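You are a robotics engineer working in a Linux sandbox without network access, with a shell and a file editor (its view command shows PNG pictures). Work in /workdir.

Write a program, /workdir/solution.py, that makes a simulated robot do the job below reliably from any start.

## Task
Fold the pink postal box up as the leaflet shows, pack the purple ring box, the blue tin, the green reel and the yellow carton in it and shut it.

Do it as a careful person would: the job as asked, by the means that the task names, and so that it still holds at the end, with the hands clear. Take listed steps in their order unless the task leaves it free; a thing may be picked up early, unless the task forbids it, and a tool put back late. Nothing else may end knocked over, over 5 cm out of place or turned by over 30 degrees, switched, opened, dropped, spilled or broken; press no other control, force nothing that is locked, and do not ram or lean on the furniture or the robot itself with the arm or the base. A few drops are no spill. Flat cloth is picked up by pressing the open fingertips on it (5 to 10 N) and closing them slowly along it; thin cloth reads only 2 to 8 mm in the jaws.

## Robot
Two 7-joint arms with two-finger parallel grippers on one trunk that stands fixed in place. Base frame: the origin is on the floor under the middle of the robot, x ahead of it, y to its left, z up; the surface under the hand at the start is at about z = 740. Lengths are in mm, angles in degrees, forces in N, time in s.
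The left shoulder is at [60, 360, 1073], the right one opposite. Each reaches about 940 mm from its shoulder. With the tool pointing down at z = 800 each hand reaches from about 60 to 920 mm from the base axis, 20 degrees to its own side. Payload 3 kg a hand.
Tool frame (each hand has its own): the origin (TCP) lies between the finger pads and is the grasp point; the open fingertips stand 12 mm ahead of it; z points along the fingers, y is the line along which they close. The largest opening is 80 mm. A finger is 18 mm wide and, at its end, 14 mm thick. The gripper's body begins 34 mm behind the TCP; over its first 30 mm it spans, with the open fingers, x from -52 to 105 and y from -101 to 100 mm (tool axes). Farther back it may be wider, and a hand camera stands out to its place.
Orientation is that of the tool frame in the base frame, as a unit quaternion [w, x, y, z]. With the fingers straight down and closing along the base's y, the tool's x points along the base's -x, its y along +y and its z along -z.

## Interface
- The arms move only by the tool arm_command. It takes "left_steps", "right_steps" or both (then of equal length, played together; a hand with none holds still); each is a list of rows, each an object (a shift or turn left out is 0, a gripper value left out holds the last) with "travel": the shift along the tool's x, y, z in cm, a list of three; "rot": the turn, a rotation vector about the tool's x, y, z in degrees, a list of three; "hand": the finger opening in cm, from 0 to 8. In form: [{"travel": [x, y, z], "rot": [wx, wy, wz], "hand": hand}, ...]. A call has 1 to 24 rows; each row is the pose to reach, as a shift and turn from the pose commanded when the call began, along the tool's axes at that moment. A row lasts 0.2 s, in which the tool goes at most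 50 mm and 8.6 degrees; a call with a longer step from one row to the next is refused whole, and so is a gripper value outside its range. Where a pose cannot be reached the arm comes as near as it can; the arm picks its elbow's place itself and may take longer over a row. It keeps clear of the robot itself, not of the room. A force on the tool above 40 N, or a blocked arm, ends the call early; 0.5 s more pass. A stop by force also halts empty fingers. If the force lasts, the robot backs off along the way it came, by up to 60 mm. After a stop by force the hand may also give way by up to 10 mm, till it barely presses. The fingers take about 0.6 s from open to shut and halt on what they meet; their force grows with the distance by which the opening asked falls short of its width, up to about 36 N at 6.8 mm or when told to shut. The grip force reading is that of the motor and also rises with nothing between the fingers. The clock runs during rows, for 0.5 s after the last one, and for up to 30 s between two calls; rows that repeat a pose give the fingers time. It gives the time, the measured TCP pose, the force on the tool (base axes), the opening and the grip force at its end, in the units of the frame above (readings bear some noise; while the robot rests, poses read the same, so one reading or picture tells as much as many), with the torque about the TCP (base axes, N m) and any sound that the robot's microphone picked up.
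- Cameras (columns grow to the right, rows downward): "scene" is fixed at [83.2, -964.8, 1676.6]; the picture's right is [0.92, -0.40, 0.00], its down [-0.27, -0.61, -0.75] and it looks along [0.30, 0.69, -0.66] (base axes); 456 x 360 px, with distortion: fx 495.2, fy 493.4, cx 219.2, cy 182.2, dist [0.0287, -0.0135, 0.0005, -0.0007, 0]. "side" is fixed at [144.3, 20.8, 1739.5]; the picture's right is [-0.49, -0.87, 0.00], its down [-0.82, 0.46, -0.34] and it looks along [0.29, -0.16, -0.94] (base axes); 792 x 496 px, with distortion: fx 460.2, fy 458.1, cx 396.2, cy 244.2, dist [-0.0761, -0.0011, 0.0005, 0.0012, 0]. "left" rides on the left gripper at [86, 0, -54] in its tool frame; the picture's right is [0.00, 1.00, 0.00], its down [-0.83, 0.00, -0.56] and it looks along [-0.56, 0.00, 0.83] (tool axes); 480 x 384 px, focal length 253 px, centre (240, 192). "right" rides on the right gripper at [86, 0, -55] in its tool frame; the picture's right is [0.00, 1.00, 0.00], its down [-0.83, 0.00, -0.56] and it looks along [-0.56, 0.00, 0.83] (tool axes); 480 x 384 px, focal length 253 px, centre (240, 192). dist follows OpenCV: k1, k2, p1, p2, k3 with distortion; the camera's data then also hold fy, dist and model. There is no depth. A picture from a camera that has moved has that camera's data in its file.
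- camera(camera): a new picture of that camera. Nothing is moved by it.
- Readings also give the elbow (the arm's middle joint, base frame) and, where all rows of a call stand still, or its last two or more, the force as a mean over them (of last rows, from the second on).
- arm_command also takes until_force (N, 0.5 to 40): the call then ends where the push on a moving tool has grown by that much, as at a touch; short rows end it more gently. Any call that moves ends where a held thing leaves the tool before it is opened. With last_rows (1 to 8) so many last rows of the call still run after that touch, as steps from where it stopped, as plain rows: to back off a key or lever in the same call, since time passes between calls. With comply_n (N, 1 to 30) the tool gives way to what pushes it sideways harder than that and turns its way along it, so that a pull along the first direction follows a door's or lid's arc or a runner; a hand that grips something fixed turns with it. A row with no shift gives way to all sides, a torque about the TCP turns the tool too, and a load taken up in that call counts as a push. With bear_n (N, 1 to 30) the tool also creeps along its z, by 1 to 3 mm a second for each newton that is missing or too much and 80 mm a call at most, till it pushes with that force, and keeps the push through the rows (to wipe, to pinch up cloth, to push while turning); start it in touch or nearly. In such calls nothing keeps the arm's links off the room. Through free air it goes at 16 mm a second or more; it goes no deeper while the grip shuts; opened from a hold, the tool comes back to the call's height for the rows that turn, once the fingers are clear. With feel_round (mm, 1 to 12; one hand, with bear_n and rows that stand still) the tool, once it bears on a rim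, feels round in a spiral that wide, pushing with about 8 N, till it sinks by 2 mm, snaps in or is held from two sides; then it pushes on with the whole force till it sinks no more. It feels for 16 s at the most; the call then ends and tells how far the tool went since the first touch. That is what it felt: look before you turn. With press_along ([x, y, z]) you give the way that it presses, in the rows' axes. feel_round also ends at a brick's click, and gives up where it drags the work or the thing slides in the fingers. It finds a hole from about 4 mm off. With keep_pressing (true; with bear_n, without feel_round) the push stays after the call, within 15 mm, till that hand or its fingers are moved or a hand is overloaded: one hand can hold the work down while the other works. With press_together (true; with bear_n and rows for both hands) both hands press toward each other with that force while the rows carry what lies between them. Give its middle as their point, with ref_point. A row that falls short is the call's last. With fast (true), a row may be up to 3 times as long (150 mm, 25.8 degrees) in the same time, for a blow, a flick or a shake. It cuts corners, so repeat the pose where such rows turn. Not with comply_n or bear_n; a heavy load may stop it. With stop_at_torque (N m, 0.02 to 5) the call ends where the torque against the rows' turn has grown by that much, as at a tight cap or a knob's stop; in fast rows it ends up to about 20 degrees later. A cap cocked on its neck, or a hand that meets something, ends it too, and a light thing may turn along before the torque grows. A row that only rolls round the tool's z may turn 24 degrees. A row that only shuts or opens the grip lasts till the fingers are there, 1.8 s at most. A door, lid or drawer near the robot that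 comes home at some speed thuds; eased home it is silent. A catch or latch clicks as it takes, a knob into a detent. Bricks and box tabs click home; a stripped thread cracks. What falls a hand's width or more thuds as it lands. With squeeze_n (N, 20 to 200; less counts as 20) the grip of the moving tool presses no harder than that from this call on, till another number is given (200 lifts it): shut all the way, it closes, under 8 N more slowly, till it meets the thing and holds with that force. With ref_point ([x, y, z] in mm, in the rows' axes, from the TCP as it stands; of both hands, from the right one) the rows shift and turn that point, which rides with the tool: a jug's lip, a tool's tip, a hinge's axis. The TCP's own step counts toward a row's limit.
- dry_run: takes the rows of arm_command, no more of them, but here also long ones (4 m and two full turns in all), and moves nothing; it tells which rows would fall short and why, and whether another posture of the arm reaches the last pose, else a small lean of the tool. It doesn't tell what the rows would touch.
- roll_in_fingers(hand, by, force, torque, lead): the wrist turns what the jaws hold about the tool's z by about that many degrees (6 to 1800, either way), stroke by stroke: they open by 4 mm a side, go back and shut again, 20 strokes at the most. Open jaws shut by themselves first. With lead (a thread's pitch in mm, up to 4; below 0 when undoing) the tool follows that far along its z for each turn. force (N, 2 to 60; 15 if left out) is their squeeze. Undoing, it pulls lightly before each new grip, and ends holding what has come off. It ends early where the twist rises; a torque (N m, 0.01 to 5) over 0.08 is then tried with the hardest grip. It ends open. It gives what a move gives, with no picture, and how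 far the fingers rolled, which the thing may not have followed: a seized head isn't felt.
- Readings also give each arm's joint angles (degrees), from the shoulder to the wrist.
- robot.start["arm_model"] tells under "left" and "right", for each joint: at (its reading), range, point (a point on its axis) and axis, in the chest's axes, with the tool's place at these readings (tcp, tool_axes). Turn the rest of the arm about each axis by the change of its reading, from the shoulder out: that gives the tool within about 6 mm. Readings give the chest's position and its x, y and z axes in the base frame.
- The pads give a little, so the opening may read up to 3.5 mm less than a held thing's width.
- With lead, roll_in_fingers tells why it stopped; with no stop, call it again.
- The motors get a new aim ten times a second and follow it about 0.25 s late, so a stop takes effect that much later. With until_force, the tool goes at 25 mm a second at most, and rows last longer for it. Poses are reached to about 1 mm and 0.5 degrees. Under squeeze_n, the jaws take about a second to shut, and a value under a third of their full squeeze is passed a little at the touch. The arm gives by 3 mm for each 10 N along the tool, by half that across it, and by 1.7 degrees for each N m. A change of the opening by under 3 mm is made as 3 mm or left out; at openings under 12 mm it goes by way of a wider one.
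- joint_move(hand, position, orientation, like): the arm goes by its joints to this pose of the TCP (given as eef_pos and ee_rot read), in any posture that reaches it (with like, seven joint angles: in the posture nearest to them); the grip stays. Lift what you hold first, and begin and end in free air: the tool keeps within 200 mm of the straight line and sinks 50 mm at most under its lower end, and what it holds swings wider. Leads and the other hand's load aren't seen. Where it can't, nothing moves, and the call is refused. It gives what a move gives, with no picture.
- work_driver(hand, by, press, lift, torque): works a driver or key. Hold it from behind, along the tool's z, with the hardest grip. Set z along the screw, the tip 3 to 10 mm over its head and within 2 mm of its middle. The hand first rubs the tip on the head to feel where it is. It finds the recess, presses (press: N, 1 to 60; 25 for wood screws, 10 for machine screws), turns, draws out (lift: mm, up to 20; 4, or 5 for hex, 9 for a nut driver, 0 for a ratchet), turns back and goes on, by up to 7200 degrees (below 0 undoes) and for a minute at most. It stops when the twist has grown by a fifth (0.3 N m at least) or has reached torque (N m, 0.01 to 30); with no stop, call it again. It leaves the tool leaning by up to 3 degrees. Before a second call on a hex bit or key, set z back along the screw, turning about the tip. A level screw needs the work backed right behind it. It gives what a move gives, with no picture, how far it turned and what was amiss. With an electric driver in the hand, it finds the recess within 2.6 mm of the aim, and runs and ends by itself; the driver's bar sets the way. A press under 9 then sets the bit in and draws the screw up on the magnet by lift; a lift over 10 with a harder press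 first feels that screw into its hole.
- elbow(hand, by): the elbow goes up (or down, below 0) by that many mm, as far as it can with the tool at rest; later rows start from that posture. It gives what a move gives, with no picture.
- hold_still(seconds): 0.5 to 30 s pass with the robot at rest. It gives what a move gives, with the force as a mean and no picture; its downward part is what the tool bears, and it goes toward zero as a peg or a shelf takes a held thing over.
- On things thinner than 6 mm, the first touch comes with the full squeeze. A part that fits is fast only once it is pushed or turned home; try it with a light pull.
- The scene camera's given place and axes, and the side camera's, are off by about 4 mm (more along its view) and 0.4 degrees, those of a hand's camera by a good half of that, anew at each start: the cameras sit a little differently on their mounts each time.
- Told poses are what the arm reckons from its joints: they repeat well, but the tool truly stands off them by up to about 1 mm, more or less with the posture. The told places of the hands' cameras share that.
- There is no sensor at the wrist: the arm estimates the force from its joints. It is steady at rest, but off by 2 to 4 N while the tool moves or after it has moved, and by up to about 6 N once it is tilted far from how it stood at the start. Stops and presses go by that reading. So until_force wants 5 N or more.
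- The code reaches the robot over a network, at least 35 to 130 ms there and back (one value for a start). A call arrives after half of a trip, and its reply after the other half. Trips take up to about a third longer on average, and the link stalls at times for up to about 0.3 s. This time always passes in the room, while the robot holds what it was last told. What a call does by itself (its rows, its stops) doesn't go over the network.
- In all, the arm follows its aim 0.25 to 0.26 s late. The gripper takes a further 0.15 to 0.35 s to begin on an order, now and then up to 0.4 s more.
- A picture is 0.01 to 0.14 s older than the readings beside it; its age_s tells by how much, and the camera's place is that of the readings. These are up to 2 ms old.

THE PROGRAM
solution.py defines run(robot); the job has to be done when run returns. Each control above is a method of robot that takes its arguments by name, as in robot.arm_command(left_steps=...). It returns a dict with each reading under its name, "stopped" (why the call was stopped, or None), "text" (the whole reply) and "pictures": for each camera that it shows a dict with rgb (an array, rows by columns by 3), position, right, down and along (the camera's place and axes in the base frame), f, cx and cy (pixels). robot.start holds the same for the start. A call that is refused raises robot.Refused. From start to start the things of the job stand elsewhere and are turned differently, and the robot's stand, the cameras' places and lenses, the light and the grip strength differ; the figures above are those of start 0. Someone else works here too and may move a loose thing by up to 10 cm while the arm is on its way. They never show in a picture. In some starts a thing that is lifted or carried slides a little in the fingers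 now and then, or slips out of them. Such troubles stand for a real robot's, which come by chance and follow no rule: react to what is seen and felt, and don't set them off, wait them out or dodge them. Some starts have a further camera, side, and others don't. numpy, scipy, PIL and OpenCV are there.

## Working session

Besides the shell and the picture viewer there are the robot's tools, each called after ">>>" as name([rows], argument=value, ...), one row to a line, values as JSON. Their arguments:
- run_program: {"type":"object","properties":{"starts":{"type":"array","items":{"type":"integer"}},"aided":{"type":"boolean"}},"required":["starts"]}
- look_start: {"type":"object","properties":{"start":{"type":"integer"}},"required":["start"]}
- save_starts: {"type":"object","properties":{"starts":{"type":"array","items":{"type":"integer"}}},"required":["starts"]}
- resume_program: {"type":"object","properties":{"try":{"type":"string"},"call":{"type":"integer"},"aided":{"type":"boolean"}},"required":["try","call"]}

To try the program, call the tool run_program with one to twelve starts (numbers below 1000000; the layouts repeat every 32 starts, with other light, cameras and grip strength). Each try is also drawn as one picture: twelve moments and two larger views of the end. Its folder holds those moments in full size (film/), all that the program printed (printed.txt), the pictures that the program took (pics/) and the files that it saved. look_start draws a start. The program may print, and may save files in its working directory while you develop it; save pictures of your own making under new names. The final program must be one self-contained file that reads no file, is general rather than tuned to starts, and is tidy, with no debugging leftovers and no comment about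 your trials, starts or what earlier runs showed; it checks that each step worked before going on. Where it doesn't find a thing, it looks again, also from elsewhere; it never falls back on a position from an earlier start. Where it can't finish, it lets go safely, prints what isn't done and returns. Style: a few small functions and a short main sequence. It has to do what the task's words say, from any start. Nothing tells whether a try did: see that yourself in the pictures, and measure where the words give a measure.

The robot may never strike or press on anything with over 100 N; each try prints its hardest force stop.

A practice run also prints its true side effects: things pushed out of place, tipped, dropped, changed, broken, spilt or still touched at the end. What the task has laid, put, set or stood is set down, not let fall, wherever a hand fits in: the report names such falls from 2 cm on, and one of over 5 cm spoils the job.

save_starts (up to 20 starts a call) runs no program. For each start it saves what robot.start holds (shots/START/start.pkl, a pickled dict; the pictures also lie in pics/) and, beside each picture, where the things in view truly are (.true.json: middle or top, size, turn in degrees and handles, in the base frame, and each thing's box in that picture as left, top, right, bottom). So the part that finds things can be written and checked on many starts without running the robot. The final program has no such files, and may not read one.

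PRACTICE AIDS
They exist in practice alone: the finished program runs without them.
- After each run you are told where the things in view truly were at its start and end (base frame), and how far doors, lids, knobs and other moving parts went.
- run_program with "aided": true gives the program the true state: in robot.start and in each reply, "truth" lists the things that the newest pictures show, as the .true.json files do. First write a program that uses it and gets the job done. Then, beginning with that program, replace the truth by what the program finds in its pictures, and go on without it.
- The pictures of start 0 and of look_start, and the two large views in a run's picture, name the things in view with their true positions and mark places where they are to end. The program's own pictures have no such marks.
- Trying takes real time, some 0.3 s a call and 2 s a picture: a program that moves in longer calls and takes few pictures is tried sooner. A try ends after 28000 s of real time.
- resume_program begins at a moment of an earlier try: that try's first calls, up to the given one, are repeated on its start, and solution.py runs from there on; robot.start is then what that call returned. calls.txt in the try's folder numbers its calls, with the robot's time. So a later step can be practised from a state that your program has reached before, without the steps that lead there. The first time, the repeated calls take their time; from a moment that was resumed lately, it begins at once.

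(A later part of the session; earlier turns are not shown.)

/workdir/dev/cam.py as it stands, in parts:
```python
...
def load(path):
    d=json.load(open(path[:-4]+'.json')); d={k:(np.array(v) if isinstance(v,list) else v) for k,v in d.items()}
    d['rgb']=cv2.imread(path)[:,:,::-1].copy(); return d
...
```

View /workdir/pics/m.png

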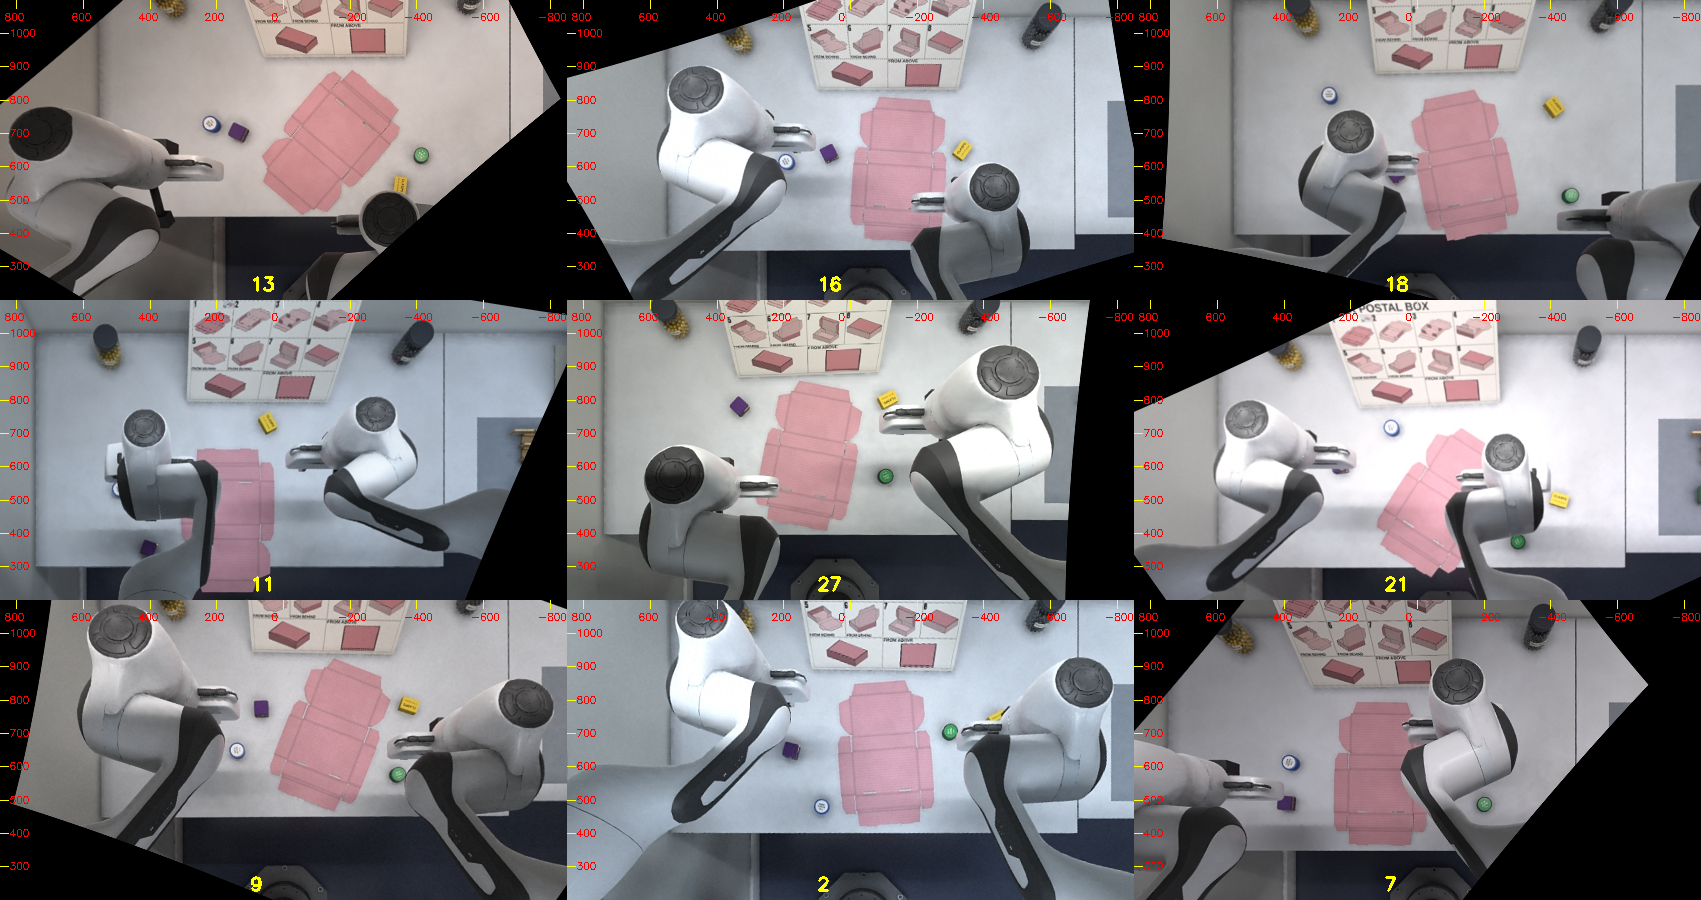

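```bash
cd /workdir
for r in 013 018 020 021 027 031 033; do echo "== $r: $(grep -c . runs/${r}_start22/calls.txt) $(head -1 runs/${r}_start22/calls.txt | cut -c1-100)"; sed -n '/^def run/,$p' runs/${r}_start22/solution.py; done
```

```text
== 013: 31 1 2.2 s arm_command
def run(robot):
    t0=time.time()
    g=Rig(robot); reframe(g)
    g.move(left=[([500,250,1000],DOWN)],right=[([500,-300,1000],DOWN)]); show(g,'start','side')
    lift_side(g,-1); lift_side(g,1)
    B=reframe(g)
    if min(ang(g,'left side'),ang(g,'right side'))<10: return
    P=squeeze_sides(g)
    g.move(**{HAND[s]:[B.tip((s*156,0,90),OUT(s),g=0),B.tip((s*156,0,15),OUT(s)),B.tip((s*156,0,4),OUT(s),v=6)] for s in HAND})
    g.move(**{HAND[s]:[P(s,a,3) for a in range(15,61,5)] for s in HAND}); show(g,'60')
    for hold in (0.5,10,20,30,30):
        g.move(**{HAND[s]:[P(s,a) for a in (70,80,90,100,110,120,130,135)] for s in HAND}); show(g,'in')
        wait(g,hold)
        g.move(**{HAND[s]:[P(s,a) for a in (120,105,90,75,60)] for s in HAND}); show(g,f'held {hold}')
    print(time.time()-t0)
== 018: 49 1 2.2 s arm_command
def run(robot):
    g=Rig(robot); B=reframe(g)
    g.move(**{HAND[s]:[B.tip((s*140,0,80),OUT(s),g=0),B.tip((s*200,0,200),OUT(s),g=0)] for s in HAND})
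    show(g,'seen','side')
    fold_ears(g,-1); fold_ears(g,1); B=reframe(g)
    g.move(**{HAND[s]:[B.tip((s*130,0,90),OUT(s),g=0),B.tip((s*130,0,25),OUT(s),g=0),B.tip((s*107,0,25),OUT(s),g=0,v=5),B.tip((s*130,0,25),OUT(s),g=0),B.tip((s*130,0,90),OUT(s),g=0),B.tip((s*200,0,200),OUT(s),g=0)] for s in HAND})
    show(g,'seen','side')
    B=reframe(g)
    H=lambda z,v=None:B.tip((-55,42,z),115,8,g=30,v=v)
    g.move(left=[H(90),H(15,20),H(6,5),H(-4,2)]); show(g,'held')
    for roll in (0,15):
        dry(g,right=[B.tip((56,y,z),0,0,roll,g=44) for y,z in((-190,100),(-190,0),(-104,55),(-84,55),(-64,47),(-54,47),(-64,20))])
== 020: 56 1 2.2 s arm_command
def run(robot):
    g=Rig(robot); g.B=Frame((585,-24,740),-88); show(g,'s','side'); B=reframe(g)
    H=lambda z,gr=None,v=None:B.tip((-97,35,z),90,0,0,g=gr,v=v)
    g.move(left=[H(90,40),H(15,40,20),H(15,0),H(15,0),H(15,0)]); show(g,'pinch'); print(g.last['left_opening'],g.last['left_gripper_force'])
    c=B.at(0,-66.5,1); ax=B.R[:,0]
    for a in (10,20,30,45):
        g.move(left=[about(H(15),c,ax,b,v=15) for b in (a-10,a-5,a)]); show(g,'tilt%d'%a)
    show(g,'','scene'); wait(g,1)
    g.move(left=[about(H(15),c,ax,b,v=15) for b in np.arange(40,-1,-5)]); show(g,'back','side')
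== 021: 79 1 2.2 s arm_command
def run(robot):
    g=Rig(robot); g.B=Frame((585,-24,740),-88); show(g,'s','side'); B=g.B=Frame((584,-23.5,740),-88)
    p,R=g.cmd['left']
    g.move(left=[(p,R,12),(p,R,12),(p,R,0),(p,R,0)]); B=reframe(g); show(g,'regrip')
    way=front_way(B); p,R,w,_=way[0]; a=B.R[:,1]
    g.move(right=[(p-10*a+70*Z,R,w),(p-10*a,R,w,20)])
    for wp in way:
        g.move(right=[wp]); show(g,'w')
    show(g,'top','scene'); show(g,'top','side')
    for z,w,y in ((38,44,-56),(30,44,-56),(22,30,-54),(18,20,-59),(15,12,-62),(15,4,-63.25)):
        g.move(right=[B.tip((56,y,z),0,g=w,v=4)]*2); show(g,'in'); print(g.last['right_opening'],g.last['right_gripper_force'])
    g.move(right=[B.tip((56,-63,15),0,g=30)]*3+[B.tip((56,-63,120),0,g=30)]); show(g,'end','side'); g.pic('right')
== 027: 111 1 2.2 s arm_command
def run(robot):
    g=Rig(robot); B=g.B=Frame((585,-23,740),-88); fr(g,'0')
    g.move(right=[B.tip((56,-63,60),0,g=15,v=6)]); fr(g,'up')
    g.move(right=[B.tip((56,-63,60),0,g=0,v=6)]*4); fr(g,'shut')
    for y in (-61,):
        g.move(right=[B.tip((56,y,50),0,g=0,v=4)])
        for z in (47,45,43,41,39,37):
            g.move(right=[B.tip((56,y,z),0,g=0,v=2)]*2); fr(g,'%s %s'%(y,z))
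        g.move(right=[B.tip((56,y,55),0,g=0,v=4)]); fr(g,'off')
    g.move(right=[B.tip((0,-61,55),0,g=0,v=20)])
    print(g.last['text'][-300:])
    g.move(right=[B.tip((56,-61,120),0,g=0,v=20)])
    g.move(right=[cam_pose(B.at(40,-60,10),B.R@np.array([-.2,-.8,-.6]),170,B.R@np.array([1,0,0]))]); g.pic('right')
== 031: 126 1 2.2 s arm_command
def run(robot):
    g=Rig(robot); B=g.B=Frame((497,-25,740),-88); show(g,'0','side')
    G=lambda d,w,v=None:(lambda q:(q[0]-d*q[1][:,2],q[1],w,v))(B.tip((-96.5,-5,20),90,-38))
    c=B.at(0,66.5,1.5); ax=B.R@[-1,0,0]
    wait(g,1)
    g.move(left=[about(G(0,0),c,ax,a,v=15) for a in range(80,47,-8)]); show(g,'back')
    g.move(left=[about(G(0,0),c,ax,48,g=24)]*4); show(g,'open')
    g.move(left=[about(G(60,0),c,ax,48,v=15)]); show(g,'up')
    g.move(left=[B.tip((-200,50,200),180)]); show(g,'free','side')
    for i in range(3): wait(g,2); show(g,'wait')
== 033: 159 1 2.2 s arm_command
def run(robot):
    g=Rig(robot); g.B=Frame((500,-25,740),-87); g.only=LID
    g.move(right=[cam_pose(g.B.at(0,150,0),g.B.R@[-.5,0,-1],330,g.B.R@[0,-1,0])]); show(g,'0','right'); B=lidframe(g)
    if B.c[0]>520: return
    do_flap(g,B); do_wings(g,B); g.pic('scene')
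```

```bash
cd /workdir; for r in 022 023 024 025 026 028; do echo "== $r"; sed -n '/^def run/,$p' runs/${r}_start22/solution.py; cat runs/${r}_start22/printed.txt | cut -c1-130 | head -24; done; python3 -c "
import pickle;d=pickle.load(open('shots/22/start.pkl','rb'));print(d['arm_model']['left'])"
```

```text
== 022
def run(robot):
    g=Rig(robot); B=g.B=Frame((583,-24,740),-88)
    g.move(right=[B.tip((50,-60,70),0,g=0),B.tip((50,-60,55),0,v=10)])
    for z in (50,47,44,41,38):
        g.move(right=[B.tip((50,-60,z),0,v=2)]); show(g,'z%d'%z)
    g.move(right=[B.tip((50,-60,70),0,v=10)]); show(g,'up')
    p,R=g.cmd['left']; g.move(left=[(p,R,40),(p,R,40),(p+150*Z-60*B.R[:,0],R)])
    p,R=cam_pose(B.at(20,-50,20),B.R@np.array([-.1,-.6,-.8]),230,B.R[:,0]); g.move(right=[(p,R)]); g.pic('right'); show(g,'end')
z50 t=186.8 {'ls': 90, 'lbe': 90, 'rfe': 87, 'iw': 63, 'wt': 52, 'fw': 60, 'rs': 85, 'lfe': 88, 'rbe': 89} [583.0, -24.0, 742.0] -
z47 t=187.9 {'ls': 90, 'lbe': 90, 'rfe': 86, 'iw': 65, 'wt': 53, 'fw': 59, 'rs': 88, 'lfe': 88, 'rbe': 89} [583.0, -24.0, 742.0] -
z44 t=188.9 {'ls': 90, 'lbe': 90, 'rfe': 87, 'iw': 67, 'wt': 54, 'fw': 59, 'rs': 89, 'lfe': 88, 'rbe': 89} [583.0, -24.0, 742.0] -
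z41 t=189.9 {'ls': 90, 'lbe': 90, 'rfe': 88, 'iw': 67, 'wt': 56, 'fw': 59, 'rs': 90, 'lfe': 88, 'rbe': 89} [583.0, -24.0, 742.0] -
z38 t=191.0 {'ls': 90, 'lbe': 90, 'rfe': 88, 'iw': 67, 'wt': 56, 'fw': 60, 'rs': 90, 'lfe': 88, 'rbe': 89} [583.0, -24.0, 742.0] -
up t=192.4 {'ls': 90, 'lbe': 90, 'rfe': 87, 'iw': 61, 'wt': 52, 'fw': 51, 'rs': 82, 'lfe': 87, 'rbe': 89} [583.0, -24.0, 742.0] -8
end t=197.5 {'iw': 61, 'rs': 81, 'rbe': 89, 'rfe': 87, 'wt': 52, 'fw': 51, 'ls': 82, 'lbe': 90, 'lfe': 82} [583.0, -24.0, 742.0] -
== 023
def run(robot):
    g=Rig(robot); B=g.B=Frame((584,-24,740),-88); print([k for k in g.last])
    for a in (0,15,30,45,55,62,68,74,80,85,90):
        t=np.radians(a); r=np.interp(a,(0,60,90),(35,33,31))
        yi=-60+r*np.cos(t)+1.5*np.sin(t); z=45-r*np.sin(t)+1.5*np.cos(t); yo=np.interp(a,(0,30),(-73,-68))
        g.move(right=[B.tip((56,(yi+yo)/2,z),0,g=yi-yo,v=3)]*2); fr(g,a)
    for w in (6,):
        g.move(right=[B.tip((56,-63.25,14),0,g=w)]*3); fr(g,w)
    for z in (11,8,5):
        g.move(right=[B.tip((56,-63.25,z),0,v=2)]); fr(g,'z%d'%z)
    for w in (9,12,15):
        g.move(right=[B.tip((56,-63.25,8),0,g=w)]*3); fr(g,w)
    wait(g,3); fr(g,'w')
['stopped', 'text', 'time', 'left_eef_pos', 'left_ee_rot', 'left_force', 'left_wrist_torque', 'left_opening', 'left_gripper_force'
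0 [ 90.7  80.6  10.9  92.4 105.7] tab -15.1 44.3 [-50.3  58.1] [-4.  1.] 47.9 0.0 
15 [ 90.7  91.   11.2  90.1 104.1] tab -16.1 34.9 [-49.   50.6] [-3.  7.] 43.7 0.0 
30 [ 90.4  88.9  19.3  89.8 102.5] tab -17.5 30.9 [-48.6  47.6] [-6. 17.] 38.2 2.8 
45 [90.5 96.5 36.5 90.  92.9] tab -27.4 13.6 [-51.9  34.7] [-2.  5.] 32.5 1.4 
55 [90.4 97.9 48.7 89.9 91.6] tab -35.5 6.7 [-54.7  30.4] [-1.  6.] 26.2 6.2 
STOPPED stopped in row 2 (right hand): the held thing left the tool; the commanded pose is now the measured one
62 [90.5 97.8 52.6 89.9 90.8] tab -38.0 5.2 [-55.6  29.8] [-2.  1.] 24.1 4.4 
STOPPED stopped in row 2 (right hand): the held thing left the tool; the commanded pose is now the measured one
68 [90.3 97.7 57.3 89.7 89.7] tab -41.2 3.7 [-56.7  29.5] [-2. -0.] 21.6 6.4 
74 [89.7 96.4 59.9 89.6 89.6] tab -42.2 3.7 [-57.5  29.6] [-1.  5.] 20.7 17.8 
80 [89.6 91.1 67.7 89.6 89.6] tab -43.9 3.5 [-58.8  29.7] [1. 6.] 19.2 24.9 
85 [89.8 85.2 76.4 89.6 89.8] tab -46.0 3.4 [-59.9  29.9] [1. 6.] 17.7 39.2 
90 [89.6 83.4 79.4 89.6 89.7] tab -46.9 3.4 [-60.8  29.9] [4. 5.] 17.0 36.2 
6 [89.7 82.3 81.1 89.6 89.8] tab -47.4 3.3 [-61.   29.9] [2. 8.] 16.8 34.9 
z11 [90.  80.8 83.1 89.6 90.1] tab -47.7 3.3 [-60.9  30. ] [-1. 14.] 16.5 33.5 
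z8 [90.1 79.9 84.3 89.7 90.3] tab -48.0 3.3 [-60.9  30. ] [-1. 21.] 16.3 33.5 
z5 [90.3 78.9 85.6 89.8 90.5] tab -48.2 3.3 [-60.9  30. ] [-3. 28.] 16.2 32.9 
9 [90.2 77.9 87.3 89.7 90.5] tab -48.8 3.3 [-61.1  29.9] [-2. 22.] 15.8 31.6 
STOPPED stopped in row 2 (right hand): the held thing left the tool; the commanded pose is now the measured one
12 [ 89.6  70.1 107.9  89.6  89.6] tab -58.8 2.8 [-62.  30.] [-1. -1.] 12.2 0.1 
15 [ 89.7  70.1 107.9  89.6  89.6] tab -58.8 2.8 [-62.8  20.2] [-1.  0.] 15.1 0.0 
w [ 89.6  70.1 107.4  89.6  89.6] tab -58.5 2.8 [-62.8  20.4] [-1.  0.] 15.1 0.0 
== 024
def run(robot):
    g=Rig(robot); B=g.B=Frame((585,-23,740),-88)
    p,R=g.cmd['left']; g.move(left=[(p,R,40),(p,R,40),(p+90*Z-30*B.R[:,0],R,0)]); fr(g,'a')
    p,R=cam_pose(B.at(-54,-58,3),B.R@np.array([.25,-.75,-.7]),135,B.R[:,0])
    H=lambda z,v=None:B.tip((-70,-60,z),180,10,g=0,v=v)
    g.move(left=[H(90),H(56,10)]); fr(g,'b','left'); g.pic('left')
    for z in (49,46,43,40,38):
        g.move(left=[H(z,2)]); fr(g,'z%d'%z,'left')
    g.move(right=[B.tip((56,-63.25,10),0,g=8)]*3); fr(g,'r')
    g.move(right=[B.tip((56,-63.25,10),0,g=20)]*3); fr(g,'r')
    g.move(left=[H(120)],right=[B.tip((56,-63.25,120),0,g=20)]); wait(g,5); fr(g,'end'); g.pic('left')
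a [ 89.7  70.1 107.9  89.6  89.6] tab -58.8 2.8 [-62.8  29.9] [-0. -1.] 12.2 0.1 
b [ 89.7  70.1 107.9  89.6  89.6] tab -58.8 2.8 [-59.6  67.8] [-2. -1.] 0.0 32.4 
z49 [ 89.7  70.1 107.9  89.6  89.6] tab -58.8 2.8 [-59.2  61.7] [-3.  3.] 0.0 32.3 
z46 [ 89.7  70.1 107.7  89.6  89.6] tab -58.7 2.8 [-59.1  61.4] [-5.  9.] 0.0 32.5 
z43 [ 89.9  70.2 107.6  89.7  89.8] tab -58.7 2.7 [-59.   61.2] [-7. 16.] 0.0 32.7 
z40 [ 90.   70.2 107.5  89.8  89.9] tab -58.6 2.7 [-58.9  61.2] [-8. 23.] 0.0 32.7 
z38 [ 90.5  69.6 108.   90.4  90.5] tab -58.5 2.7 [-58.5  61.2] [-9. 28.] 0.0 32.6 
r [ 90.6  68.9 108.7  90.4  90.6] tab -58.6 2.8 [-63.1  25.7] [-5.  8.] 10.0 19.3 
r [ 90.6  69.3 108.3  90.4  90.6] tab -58.5 2.8 [-63.2  25.4] [-1. -2.] 20.1 0.1 
end [ 89.6  70.3 107.3  89.5  89.5] tab -58.5 2.8 [-64.1 132.4] [-1.  0.] 20.1 0.1 
== 025
def run(robot):
    g=Rig(robot); B=g.B=Frame((585,-11,740),-89)
    g.move(right=[B.tip((250,0,200),0,g=80)],left=[B.tip((-250,0,200),180,g=80)])
    for at,al,d in (((-54,-58,3),(0,-.6,-.8),135),((-54,-58,3),(.4,-.5,-.8),135),((-90,-62,40),(.6,0,-.8),120)):
        p,R=cam_pose(B.at(at),B.R@np.array(al,float),d,B.R@np.array((1,0,0) if al[1] else (0,-1,0.)))
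        print(B.loc(p)); g.move(left=[(p,R)]); g.pic('left')
    fr(g,'end')
[-54.         -65.62782012  60.88653374]
[-70.29071355 -72.26392035  57.22349728]
[-138.70686203  -62.           36.88552213]
STOPPED stopped in row 4 (left hand): the force on the tool passed its limit at 42 N (the readings are from after the stop); the c
end [ 89.6  70.2 107.1  89.5  89.6] tab -58.3 2.8 [  1.  211.4] [-2. -3.] 80.1 0.0 
== 026
def run(robot):
    g=Rig(robot); B=g.B=Frame((585,-23,740),-88); fr(g,'0')
    def go(z,w,y=-63.25,n=4):
        g.move(right=[B.tip((56,y,z),0,g=w,v=4)]*n); fr(g,'%s %s'%(z,w))
    go(18,12); go(18,12); go(6,12); go(6,9); go(6,0); go(3,0); go(6,15); go(24,15); go(24,0); go(18,0); go(24,15)
    print(g.last['text'][-600:])
0 [90.2 77.9 87.3 89.7 90.5] tab -48.8 3.3 [-62.1  29.7] [-2. 22.] 15.8 31.4 
18 12 [90.6 76.3 89.4 90.  90.8] tab -49.2 3.2 [-61.9  29.6] [-1. 20.] 16.0 26.2 
18 12 [90.6 75.6 90.7 90.  90.8] tab -49.6 3.2 [-62.   29.5] [-1. 17.] 15.6 24.5 
STOPPED stopped in row 4 (right hand): the force on the tool passed its limit at 44 N (the readings are from after the stop); the 
6 12 [89.8 72.4 98.  89.6 90.5] tab -52.9 3.1 [-62.2  28.8] [-2. -0.] 13.8 16.7 
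STOPPED stopped in row 5 (right hand): the held thing left the tool; the commanded pose is now the measured one
6 9 [ 90.   70.7 109.5  89.6  89.6] tab -60.5 2.6 [-62.3  28.2] [-2. -1.] 9.2 41.8 
6 0 [ 90.3  70.6 109.5  89.7  89.7] tab -60.4 2.6 [-62.   28.2] [-7. 22.] 9.2 41.6 
3 0 [ 90.5  70.6 109.5  89.9  89.9] tab -60.4 2.6 [-61.8  28.1] [-10.  29.] 9.2 41.8 
6 15 [ 89.5  75.  103.7  89.6  89.6] tab -59.2 2.3 [-62.4  18.2] [-1. -1.] 15.1 0.0 
24 15 [ 89.5  76.1 102.6  89.6  89.6] tab -59.2 2.1 [-62.8  35.9] [-2. -1.] 15.1 0.1 
24 0 [ 89.7  76.7 103.7  89.6  89.6] tab -60.5 2.0 [-62.9  35.9] [-3. -2.] 9.4 41.8 
18 0 [ 90.2  76.2 104.1  89.7  89.8] tab -60.4 2.0 [-62.5  35.8] [-6. 12.] 9.4 41.8 
24 15 [ 89.5  76.6 102.1  89.6  89.5] tab -59.2 2.1 [-62.5  35.5] [-2. -2.] 15.5 0.0 
.7, -34.4, 36.4, -129.2]
left_elbow: [336.9, 323.9, 1242.0]
right_eef_pos: [524.5, -81.3, 775.5]
right_ee_rot: [0.001, 0.717, -0.697, -0.001]
right_force: [-2.1, 0.0, -1.8]
right_mean force: [-2.18, 0.04, -1.82]
right_wrist_torque: [-0.15, -0.26, 0.0]
right_opening: 15.5
right_gripper_force: 0.0
right_joint angles: [21.4, 30.5, 8.4, 127.0, -10.5, 23.3, -53.4]
== 028
def run(robot):
    g=Rig(robot); B=g.B=Frame((585,-23,740),-88)
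    g.move(right=[B.tip((56,-61,120),0,g=0,v=20),B.tip((220,-61,220),0)]); show(g,'0','side')
    B=reframe(g)
    p,R=g.cmd['left']
    g.move(left=[(p+B.R@[0,-90,1],R,None,12)]); g.move(left=[(p+B.R@[0,-90,0],R,24,12)]*3); show(g,'slid','side'); B=reframe(g)
    G=lambda d,w,v=None:(lambda q:(q[0]-d*q[1][:,2],q[1],w,v))(B.tip((-96.5,-5,20),90,-38))
    g.move(left=[B.tip((-96.5,35,70),90,g=24,v=20),G(60,24),G(0,24,15)]); g.move(left=[G(0,0)]*4); show(g,'grip'); print(g.last['left_opening'])
    c=B.at(0,66.5,1.5); ax=B.R@[-1,0,0]
    way=[about(G(0,0),c,ax,a,v=15) for a in range(0,89,8)]
    dry(g,left=way)
    g.move(left=way); show(g,'tilted'); wait(g,1)
    g.move(left=[about(G(0,0),c,ax,a,v=15) for a in range(80,47,-8)]); show(g,'back')
    g.move(left=[about(G(0,0),c,ax,48,g=24)]*4+[about(G(60,0),c,ax,48,v=15),B.tip((-200,50,200),180)]); show(g,'free','side'); g.pic('scene')
    print(truth(g))
0 t=228.6 {'ls': 90, 'lbe': 90, 'lfe': 90, 'iw': 93, 'wt': 86, 'fw': 89, 'rbe': 89} [585.0, -23.0, 742.0] -88.0 0 L [-97.5  34.8  
slid t=232.2 {'ls': 90, 'lbe': 90, 'lfe': 90, 'iw': 93, 'wt': 86, 'fw': 89, 'rbe': 89} [496.0, -25.0, 742.0] -88.0 0 L [-97.1 -54.
grip t=237.2 {'ls': 90, 'lfe': 90, 'lbe': 90, 'iw': 93, 'wt': 86, 'fw': 89, 'rfe': 90, 'rbe': 89} [497.0, -25.0, 742.0] -88.0 0 L 
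2.7
DRY every row is in reach
tilted t=240.4 {'ls': 91, 'lfe': 90, 'lbe': 89, 'iw': 93, 'wt': 86, 'fw': 89, 'bw': 86, 'rfe': 90} [564.0, -23.0, 808.0] -87.0 86 
back t=243.7 {'ls': 91, 'lfe': 90, 'lbe': 89, 'iw': 93, 'wt': 86, 'fw': 89, 'bw': 46, 'rfe': 90, 'rbe': 88} [521.0, -24.0, 790.0] 
free t=248.8 {'ls': 91, 'lfe': 90, 'rfe': 90, 'rs': 89, 'wt': 86, 'lbe': 89, 'fw': 89, 'iw': 93, 'rbe': 88} [514.0, -25.0, 782.0] 
{'box': {'name': 'pink postal box', 'centre': [514.0, -25.0, 782.0], 'size': [193.0, 133.0, 3.0], 'yaw': -87.0, 'tilt': 37, 'foot_
{'at': [7.01, 10.35, 5.3, 107.92, -1.04, 61.75, 12.75], 'range': [[-164.0, 164.0], [-99.0, 99.0], [-164.0, 164.0], [6.0, 174.0], [-164.0, 164.0], [-33.0, 179.0], [-209.0, 119.0]], 'point': [[60.0, 360.0, 0.0], [60.0, 360.0, 0.0], [116.3, 353.1, 310.9], [195.6, 335.6, 296.1], [564.0, 253.9, 187.2], [564.0, 253.9, 187.2], [649.9, 234.5, 80.3]], 'axis': [[0.0, 0.0, -1.0], [0.1221, 0.9925, 0.0], [-0.1783, 0.0219, -0.9837], [0.2118, 0.9772, -0.0166], [-0.8595, 0.1943, 0.4729], [0.2202, 0.9755, -0.0006], [-0.0004, 0.0007, 1.0]], 'slides': [False, False, False, False, False, False, False], 'tcp': [650.0, 234.4, -19.7], 'tool_axes': [[-1.0, -0.0005, -0.0004], [-0.0005, 1.0, -0.0007], [0.0004, -0.0007, -1.0]]}
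```

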